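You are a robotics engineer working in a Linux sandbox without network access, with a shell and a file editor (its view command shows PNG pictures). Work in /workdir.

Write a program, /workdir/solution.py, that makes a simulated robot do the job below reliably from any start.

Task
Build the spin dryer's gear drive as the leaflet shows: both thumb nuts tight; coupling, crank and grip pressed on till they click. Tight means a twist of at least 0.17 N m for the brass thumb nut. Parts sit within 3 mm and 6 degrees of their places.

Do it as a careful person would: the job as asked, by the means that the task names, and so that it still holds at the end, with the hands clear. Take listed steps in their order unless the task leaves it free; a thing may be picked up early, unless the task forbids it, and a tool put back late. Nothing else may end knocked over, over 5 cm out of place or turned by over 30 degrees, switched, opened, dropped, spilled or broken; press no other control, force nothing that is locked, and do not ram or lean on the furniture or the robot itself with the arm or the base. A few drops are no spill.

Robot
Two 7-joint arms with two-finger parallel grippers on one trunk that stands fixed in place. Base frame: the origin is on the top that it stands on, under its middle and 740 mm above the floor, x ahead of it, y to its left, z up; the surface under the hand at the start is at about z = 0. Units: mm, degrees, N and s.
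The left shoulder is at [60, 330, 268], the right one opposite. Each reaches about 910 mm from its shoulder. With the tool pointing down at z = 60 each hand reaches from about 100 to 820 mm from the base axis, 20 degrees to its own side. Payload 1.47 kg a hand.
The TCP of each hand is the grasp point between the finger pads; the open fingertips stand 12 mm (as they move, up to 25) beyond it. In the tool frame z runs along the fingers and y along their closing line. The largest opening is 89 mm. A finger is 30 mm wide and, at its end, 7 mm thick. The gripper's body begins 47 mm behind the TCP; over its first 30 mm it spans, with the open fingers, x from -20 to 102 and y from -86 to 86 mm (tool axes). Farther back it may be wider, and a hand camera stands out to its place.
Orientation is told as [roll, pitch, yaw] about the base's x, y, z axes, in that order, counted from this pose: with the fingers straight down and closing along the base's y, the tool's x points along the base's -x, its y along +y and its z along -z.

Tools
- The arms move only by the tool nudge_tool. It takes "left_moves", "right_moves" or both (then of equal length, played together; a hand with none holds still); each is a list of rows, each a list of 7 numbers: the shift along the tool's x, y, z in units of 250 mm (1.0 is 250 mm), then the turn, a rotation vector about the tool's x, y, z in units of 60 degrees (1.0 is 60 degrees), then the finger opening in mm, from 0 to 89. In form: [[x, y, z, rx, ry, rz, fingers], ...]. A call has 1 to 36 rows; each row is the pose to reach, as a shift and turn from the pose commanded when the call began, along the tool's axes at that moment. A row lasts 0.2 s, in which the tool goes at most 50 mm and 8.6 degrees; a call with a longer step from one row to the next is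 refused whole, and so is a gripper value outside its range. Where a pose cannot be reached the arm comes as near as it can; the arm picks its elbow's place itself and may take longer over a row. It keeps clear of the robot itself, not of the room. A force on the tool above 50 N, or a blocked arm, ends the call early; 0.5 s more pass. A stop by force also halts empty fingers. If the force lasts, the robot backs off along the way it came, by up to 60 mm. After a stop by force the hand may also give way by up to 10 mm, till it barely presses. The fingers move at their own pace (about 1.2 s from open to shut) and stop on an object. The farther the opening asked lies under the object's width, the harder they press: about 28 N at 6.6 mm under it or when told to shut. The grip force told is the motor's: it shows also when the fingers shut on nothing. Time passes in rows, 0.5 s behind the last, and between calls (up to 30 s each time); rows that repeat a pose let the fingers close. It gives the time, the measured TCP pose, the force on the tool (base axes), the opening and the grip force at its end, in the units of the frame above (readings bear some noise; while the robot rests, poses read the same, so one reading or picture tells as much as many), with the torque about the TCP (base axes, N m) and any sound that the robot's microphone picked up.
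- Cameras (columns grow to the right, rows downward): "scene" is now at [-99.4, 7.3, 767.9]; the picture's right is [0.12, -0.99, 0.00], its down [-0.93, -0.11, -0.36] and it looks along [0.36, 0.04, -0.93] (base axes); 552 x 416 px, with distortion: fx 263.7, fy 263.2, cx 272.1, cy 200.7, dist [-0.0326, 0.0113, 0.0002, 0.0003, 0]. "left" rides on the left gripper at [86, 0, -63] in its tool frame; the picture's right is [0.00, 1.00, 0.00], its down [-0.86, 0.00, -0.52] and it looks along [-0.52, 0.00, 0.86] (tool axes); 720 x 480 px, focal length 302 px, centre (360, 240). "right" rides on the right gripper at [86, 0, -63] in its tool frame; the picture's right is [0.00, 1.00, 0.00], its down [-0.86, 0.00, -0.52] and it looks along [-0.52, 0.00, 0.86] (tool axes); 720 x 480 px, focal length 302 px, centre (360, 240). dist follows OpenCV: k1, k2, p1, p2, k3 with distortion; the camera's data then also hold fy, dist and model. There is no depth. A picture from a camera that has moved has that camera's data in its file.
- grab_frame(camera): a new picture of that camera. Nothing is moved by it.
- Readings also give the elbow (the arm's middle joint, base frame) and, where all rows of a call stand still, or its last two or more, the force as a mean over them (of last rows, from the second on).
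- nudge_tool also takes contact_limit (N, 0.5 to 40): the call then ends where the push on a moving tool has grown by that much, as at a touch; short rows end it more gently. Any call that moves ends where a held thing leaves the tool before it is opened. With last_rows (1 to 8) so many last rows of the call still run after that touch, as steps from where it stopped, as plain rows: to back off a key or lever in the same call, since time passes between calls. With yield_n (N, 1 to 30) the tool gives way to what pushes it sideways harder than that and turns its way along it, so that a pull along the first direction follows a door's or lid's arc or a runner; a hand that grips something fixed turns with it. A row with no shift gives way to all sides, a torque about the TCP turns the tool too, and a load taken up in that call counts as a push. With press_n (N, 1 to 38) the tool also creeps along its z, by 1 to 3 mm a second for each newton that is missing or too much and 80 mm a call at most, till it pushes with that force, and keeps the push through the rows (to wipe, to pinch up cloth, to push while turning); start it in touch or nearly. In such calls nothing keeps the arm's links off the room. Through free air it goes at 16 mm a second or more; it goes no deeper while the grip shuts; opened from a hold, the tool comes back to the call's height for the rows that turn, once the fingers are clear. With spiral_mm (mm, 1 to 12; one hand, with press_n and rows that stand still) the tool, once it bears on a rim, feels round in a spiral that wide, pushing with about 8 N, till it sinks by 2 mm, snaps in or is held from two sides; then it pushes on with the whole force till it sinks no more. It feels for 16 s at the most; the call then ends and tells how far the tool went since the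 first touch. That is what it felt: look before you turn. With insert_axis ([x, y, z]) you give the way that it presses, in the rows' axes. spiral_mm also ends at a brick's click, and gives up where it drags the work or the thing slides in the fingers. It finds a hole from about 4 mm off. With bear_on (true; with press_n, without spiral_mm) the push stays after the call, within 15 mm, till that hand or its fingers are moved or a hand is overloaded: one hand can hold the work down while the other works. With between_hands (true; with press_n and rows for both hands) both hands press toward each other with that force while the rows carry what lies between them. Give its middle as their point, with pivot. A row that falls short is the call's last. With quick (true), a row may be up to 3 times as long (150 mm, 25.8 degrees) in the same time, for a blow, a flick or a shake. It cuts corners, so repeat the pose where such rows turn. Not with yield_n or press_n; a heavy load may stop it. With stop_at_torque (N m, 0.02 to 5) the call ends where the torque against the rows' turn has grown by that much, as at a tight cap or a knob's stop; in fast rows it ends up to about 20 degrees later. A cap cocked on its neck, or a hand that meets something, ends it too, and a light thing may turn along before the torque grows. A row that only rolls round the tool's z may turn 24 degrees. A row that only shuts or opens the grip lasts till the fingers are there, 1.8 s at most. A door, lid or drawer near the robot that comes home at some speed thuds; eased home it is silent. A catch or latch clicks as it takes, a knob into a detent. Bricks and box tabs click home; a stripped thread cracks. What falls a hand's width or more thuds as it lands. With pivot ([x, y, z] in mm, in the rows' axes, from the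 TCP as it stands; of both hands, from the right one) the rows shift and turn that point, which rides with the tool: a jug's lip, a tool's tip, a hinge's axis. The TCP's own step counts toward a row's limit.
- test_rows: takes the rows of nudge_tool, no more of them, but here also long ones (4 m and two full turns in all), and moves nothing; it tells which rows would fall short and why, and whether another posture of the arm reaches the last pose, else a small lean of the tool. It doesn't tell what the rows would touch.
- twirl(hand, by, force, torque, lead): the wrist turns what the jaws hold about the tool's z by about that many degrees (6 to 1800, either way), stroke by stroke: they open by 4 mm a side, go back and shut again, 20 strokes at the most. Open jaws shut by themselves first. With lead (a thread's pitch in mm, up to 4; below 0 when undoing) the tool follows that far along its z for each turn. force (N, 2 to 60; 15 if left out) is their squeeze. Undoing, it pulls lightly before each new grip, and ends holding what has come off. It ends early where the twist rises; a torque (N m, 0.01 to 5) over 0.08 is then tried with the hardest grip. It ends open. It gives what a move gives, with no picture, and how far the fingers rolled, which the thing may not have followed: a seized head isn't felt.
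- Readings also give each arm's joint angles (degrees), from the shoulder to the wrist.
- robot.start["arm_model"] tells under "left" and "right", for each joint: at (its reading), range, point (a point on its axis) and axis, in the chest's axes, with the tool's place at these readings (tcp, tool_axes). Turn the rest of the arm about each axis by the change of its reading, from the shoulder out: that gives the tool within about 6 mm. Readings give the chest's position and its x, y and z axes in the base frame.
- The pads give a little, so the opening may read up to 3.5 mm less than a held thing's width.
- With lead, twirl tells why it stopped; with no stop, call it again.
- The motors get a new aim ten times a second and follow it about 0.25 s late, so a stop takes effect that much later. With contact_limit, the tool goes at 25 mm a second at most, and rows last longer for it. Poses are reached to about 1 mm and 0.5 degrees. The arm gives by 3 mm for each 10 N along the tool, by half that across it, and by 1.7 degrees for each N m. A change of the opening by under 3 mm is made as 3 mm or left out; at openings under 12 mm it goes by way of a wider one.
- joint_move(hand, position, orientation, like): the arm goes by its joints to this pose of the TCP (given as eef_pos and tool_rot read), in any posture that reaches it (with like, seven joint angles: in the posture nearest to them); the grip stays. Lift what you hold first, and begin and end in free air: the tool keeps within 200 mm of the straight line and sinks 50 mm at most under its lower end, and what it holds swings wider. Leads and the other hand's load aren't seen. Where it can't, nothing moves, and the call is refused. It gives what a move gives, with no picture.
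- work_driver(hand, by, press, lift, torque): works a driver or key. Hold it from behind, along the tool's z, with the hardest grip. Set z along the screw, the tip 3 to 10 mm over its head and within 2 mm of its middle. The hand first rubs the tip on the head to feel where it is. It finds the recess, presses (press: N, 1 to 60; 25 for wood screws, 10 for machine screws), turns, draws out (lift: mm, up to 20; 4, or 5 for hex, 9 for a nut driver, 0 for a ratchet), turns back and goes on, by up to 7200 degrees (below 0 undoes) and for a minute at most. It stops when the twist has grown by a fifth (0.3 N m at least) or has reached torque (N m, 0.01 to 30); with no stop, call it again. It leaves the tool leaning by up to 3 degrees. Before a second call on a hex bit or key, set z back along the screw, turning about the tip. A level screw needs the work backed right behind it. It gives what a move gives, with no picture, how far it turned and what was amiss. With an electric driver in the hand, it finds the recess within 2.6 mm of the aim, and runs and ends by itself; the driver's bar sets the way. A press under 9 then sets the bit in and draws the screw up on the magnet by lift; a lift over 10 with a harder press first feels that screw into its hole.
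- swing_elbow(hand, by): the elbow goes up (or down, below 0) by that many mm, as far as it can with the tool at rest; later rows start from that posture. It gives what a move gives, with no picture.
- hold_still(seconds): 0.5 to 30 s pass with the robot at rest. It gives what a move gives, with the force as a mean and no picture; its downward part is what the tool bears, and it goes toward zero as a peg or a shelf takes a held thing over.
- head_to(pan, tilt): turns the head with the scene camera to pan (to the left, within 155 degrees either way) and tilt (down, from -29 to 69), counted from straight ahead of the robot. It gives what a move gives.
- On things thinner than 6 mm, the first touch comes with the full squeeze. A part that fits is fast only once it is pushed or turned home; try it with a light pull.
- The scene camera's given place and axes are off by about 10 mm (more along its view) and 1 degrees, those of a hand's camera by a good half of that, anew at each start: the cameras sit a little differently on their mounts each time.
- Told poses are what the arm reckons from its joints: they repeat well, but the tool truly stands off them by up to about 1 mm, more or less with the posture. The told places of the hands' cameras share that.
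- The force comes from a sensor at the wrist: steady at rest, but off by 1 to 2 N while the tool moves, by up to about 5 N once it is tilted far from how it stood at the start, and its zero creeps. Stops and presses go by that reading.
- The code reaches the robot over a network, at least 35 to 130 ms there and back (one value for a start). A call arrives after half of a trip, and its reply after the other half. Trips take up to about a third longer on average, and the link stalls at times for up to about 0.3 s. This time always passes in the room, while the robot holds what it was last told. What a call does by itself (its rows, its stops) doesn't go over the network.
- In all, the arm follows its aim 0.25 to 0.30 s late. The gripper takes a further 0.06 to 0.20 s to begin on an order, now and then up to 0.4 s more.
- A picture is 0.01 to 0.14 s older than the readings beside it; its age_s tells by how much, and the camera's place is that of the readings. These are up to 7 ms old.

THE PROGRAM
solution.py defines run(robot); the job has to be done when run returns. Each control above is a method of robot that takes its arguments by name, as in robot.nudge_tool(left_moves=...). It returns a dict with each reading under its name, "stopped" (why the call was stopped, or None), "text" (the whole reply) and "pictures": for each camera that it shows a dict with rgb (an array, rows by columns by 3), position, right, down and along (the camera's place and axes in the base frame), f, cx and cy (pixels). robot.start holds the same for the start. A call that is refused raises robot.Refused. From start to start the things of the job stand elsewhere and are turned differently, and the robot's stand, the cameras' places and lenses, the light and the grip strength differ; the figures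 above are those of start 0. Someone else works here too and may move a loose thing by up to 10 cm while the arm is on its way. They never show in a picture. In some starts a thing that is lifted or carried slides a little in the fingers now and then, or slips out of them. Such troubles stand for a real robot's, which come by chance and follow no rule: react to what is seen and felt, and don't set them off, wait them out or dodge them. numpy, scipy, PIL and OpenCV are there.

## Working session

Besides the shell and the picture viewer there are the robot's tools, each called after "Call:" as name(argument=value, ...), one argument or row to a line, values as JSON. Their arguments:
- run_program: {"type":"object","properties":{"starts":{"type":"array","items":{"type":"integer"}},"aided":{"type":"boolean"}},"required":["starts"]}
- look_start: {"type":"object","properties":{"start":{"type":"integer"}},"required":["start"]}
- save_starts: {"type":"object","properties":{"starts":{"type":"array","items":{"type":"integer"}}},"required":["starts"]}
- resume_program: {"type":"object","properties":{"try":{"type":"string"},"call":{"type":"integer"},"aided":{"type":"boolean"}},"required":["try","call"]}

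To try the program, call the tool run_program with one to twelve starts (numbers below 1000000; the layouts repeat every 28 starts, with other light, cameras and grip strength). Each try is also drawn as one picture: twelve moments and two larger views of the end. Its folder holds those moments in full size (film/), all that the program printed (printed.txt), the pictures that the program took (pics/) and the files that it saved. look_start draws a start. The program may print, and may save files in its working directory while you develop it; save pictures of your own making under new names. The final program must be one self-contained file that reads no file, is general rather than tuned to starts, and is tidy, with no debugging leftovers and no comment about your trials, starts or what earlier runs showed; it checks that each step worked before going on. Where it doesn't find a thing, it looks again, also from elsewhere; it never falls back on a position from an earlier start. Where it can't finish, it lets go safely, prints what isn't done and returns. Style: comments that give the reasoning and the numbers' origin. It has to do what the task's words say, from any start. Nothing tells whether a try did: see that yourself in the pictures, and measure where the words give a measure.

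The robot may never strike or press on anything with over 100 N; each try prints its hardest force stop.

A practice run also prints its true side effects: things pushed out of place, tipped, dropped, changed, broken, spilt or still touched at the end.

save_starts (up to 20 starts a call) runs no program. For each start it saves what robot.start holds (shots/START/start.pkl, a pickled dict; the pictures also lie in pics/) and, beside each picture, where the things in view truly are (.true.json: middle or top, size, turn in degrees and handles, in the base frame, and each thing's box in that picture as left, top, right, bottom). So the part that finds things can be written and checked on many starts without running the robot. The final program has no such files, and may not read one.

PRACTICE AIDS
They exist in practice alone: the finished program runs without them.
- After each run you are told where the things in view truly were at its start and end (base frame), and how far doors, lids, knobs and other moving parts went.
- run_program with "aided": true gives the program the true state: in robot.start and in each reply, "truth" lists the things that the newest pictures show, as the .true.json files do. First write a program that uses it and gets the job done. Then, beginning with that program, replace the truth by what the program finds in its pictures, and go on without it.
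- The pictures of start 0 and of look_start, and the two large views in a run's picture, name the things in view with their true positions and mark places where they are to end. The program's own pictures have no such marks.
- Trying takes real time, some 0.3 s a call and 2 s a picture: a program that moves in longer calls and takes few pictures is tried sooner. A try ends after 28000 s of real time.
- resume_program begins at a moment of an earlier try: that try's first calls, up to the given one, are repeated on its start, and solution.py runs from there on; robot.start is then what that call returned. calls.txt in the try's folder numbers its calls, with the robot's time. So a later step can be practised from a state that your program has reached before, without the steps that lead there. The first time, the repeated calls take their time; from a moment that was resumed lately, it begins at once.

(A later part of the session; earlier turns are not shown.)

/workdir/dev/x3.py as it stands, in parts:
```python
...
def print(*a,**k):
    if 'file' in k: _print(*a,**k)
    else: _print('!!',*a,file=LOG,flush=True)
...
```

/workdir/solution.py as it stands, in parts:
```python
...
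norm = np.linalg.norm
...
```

```bash
cd /workdir && cat > /tmp/m70.py <<'E'
import numpy as np
D={290:[(242,74),(218,-100),(229,-14),(234,17),(225,-53),(238,47),(243,78)],
292:[(313,-183),(288,-357),(300,-270),(305,-240),(294,-309),(310,-210),(315,-178)],
293:[(303,-139),(301,-315),(301,-228),(302,-197),(301,-267),(302,-166),(304,-134)],
294:[(281,-172),(282,-348),(281,-261),(281,-230),(282,-300),(281,-200),(281,-168)],
295:[(249,-75),(236,-251),(242,-164),(244,-133),(239,-203),(245,-103),(246,-71)],
296:[(159,13),(273,-121),(217,-54),(197,-31),(242,-84),(177,-7),(157,17)],
297:[(302,-221),(290,-396),(296,-309),(298,-279),(293,-349),(301,-249),(304,-217)],
298:[(270,-120),(240,-293),(255,-207),(261,-177),(248,-246),(265,-147),(270,-116)],
299:[(167,99),(259,-51),(213,24),(197,50),(234,-10),(182,76),(166,104)]}
for s,P in D.items():
    P=np.array(P,float); m=(P[0]+P[1])/2; u=P[0]-P[1]; u/=np.linalg.norm(u)
    print(s,{n:round(float(np.linalg.norm(P[k]-m-x*u)),1) for n,k,x in (('bridge',2,0),('yellow',3,29.95),('coupling',4,-39.9),('grip',6,90.95))})
E
python /tmp/m70.py; cmp solution.py runs/070_start290/solution.py && echo "same file"; grep -n -E "open\(|truth|imwrite|\.save\(|pickle|TODO" solution.py; tail -12 solution.py
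```

```text
290 {'bridge': 1.4, 'yellow': 0.3, 'coupling': 0.7, 'grip': 1.1}
292 {'bridge': 0.5, 'yellow': 0.4, 'coupling': 1.0, 'grip': 2.5}
293 {'bridge': 1.4, 'yellow': 0.3, 'coupling': 0.6, 'grip': 2.3}
294 {'bridge': 1.1, 'yellow': 0.3, 'coupling': 0.3, 'grip': 1.1}
295 {'bridge': 1.1, 'yellow': 0.7, 'coupling': 0.6, 'grip': 3.5}
296 {'bridge': 1.0, 'yellow': 0.4, 'coupling': 0.4, 'grip': 1.7}
297 {'bridge': 0.5, 'yellow': 0.4, 'coupling': 0.7, 'grip': 1.9}
298 {'bridge': 0.5, 'yellow': 0.9, 'coupling': 0.3, 'grip': 1.0}
299 {'bridge': 0.0, 'yellow': 0.6, 'coupling': 0.1, 'grip': 2.5}
same file
                arm.set_fingers(arm.opening + 16)
                self.attempt(self.leave, arm)


def run(robot):
    fitter = Fitter(robot)
    fitter.build()
    fitter.let_go()
    undone = [part.kind.name for part in fitter.parts if not part.done]
    if not fitter.aimed:
        undone.append("turning the crank to its place")
    print("Not done: " + ", ".join(undone) if undone else "The gear drive is built.")
```

View /workdir/runs/070_start291/film.png

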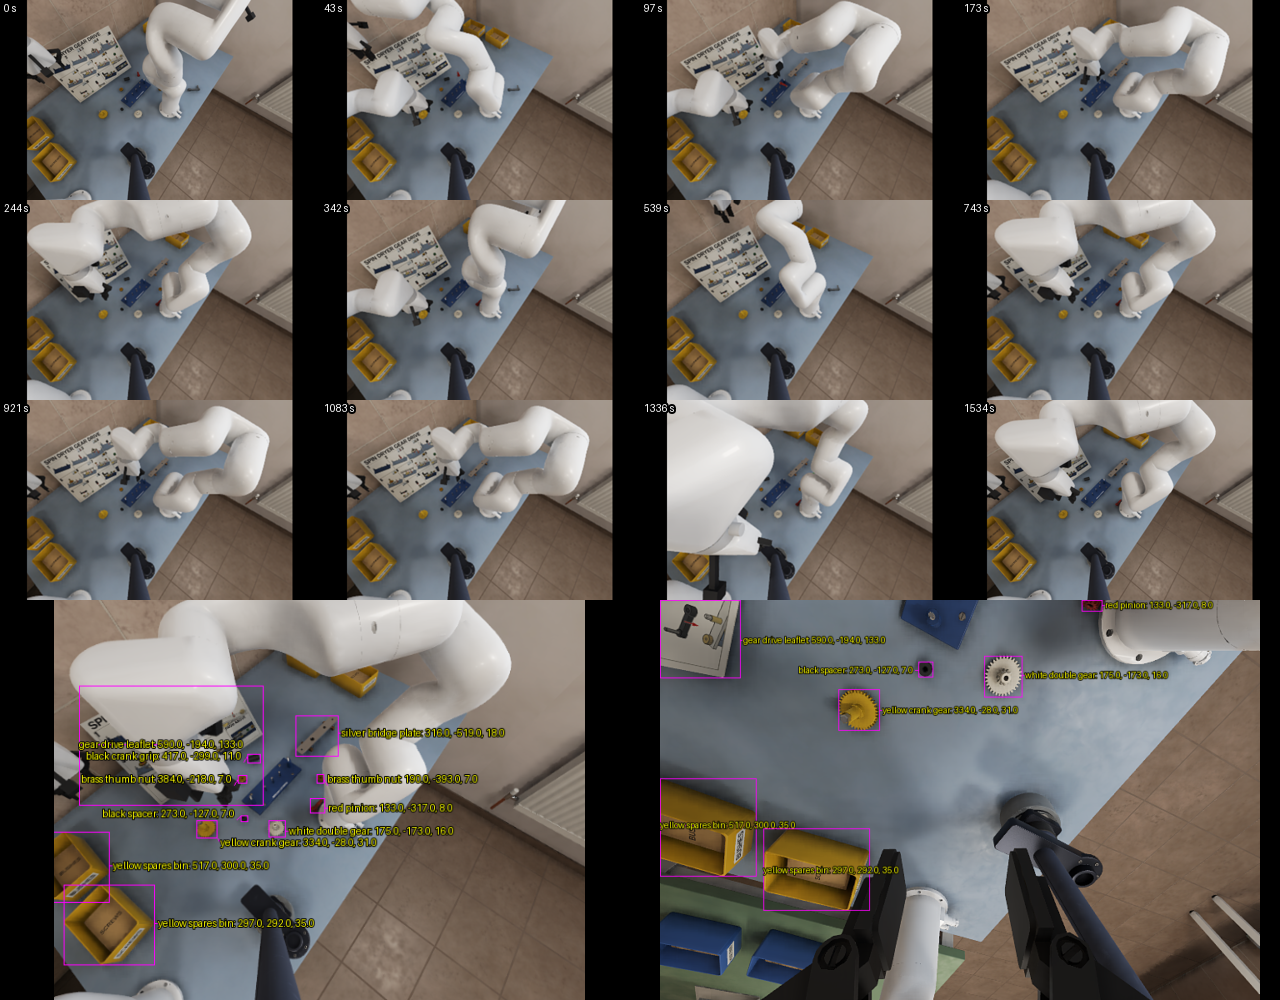

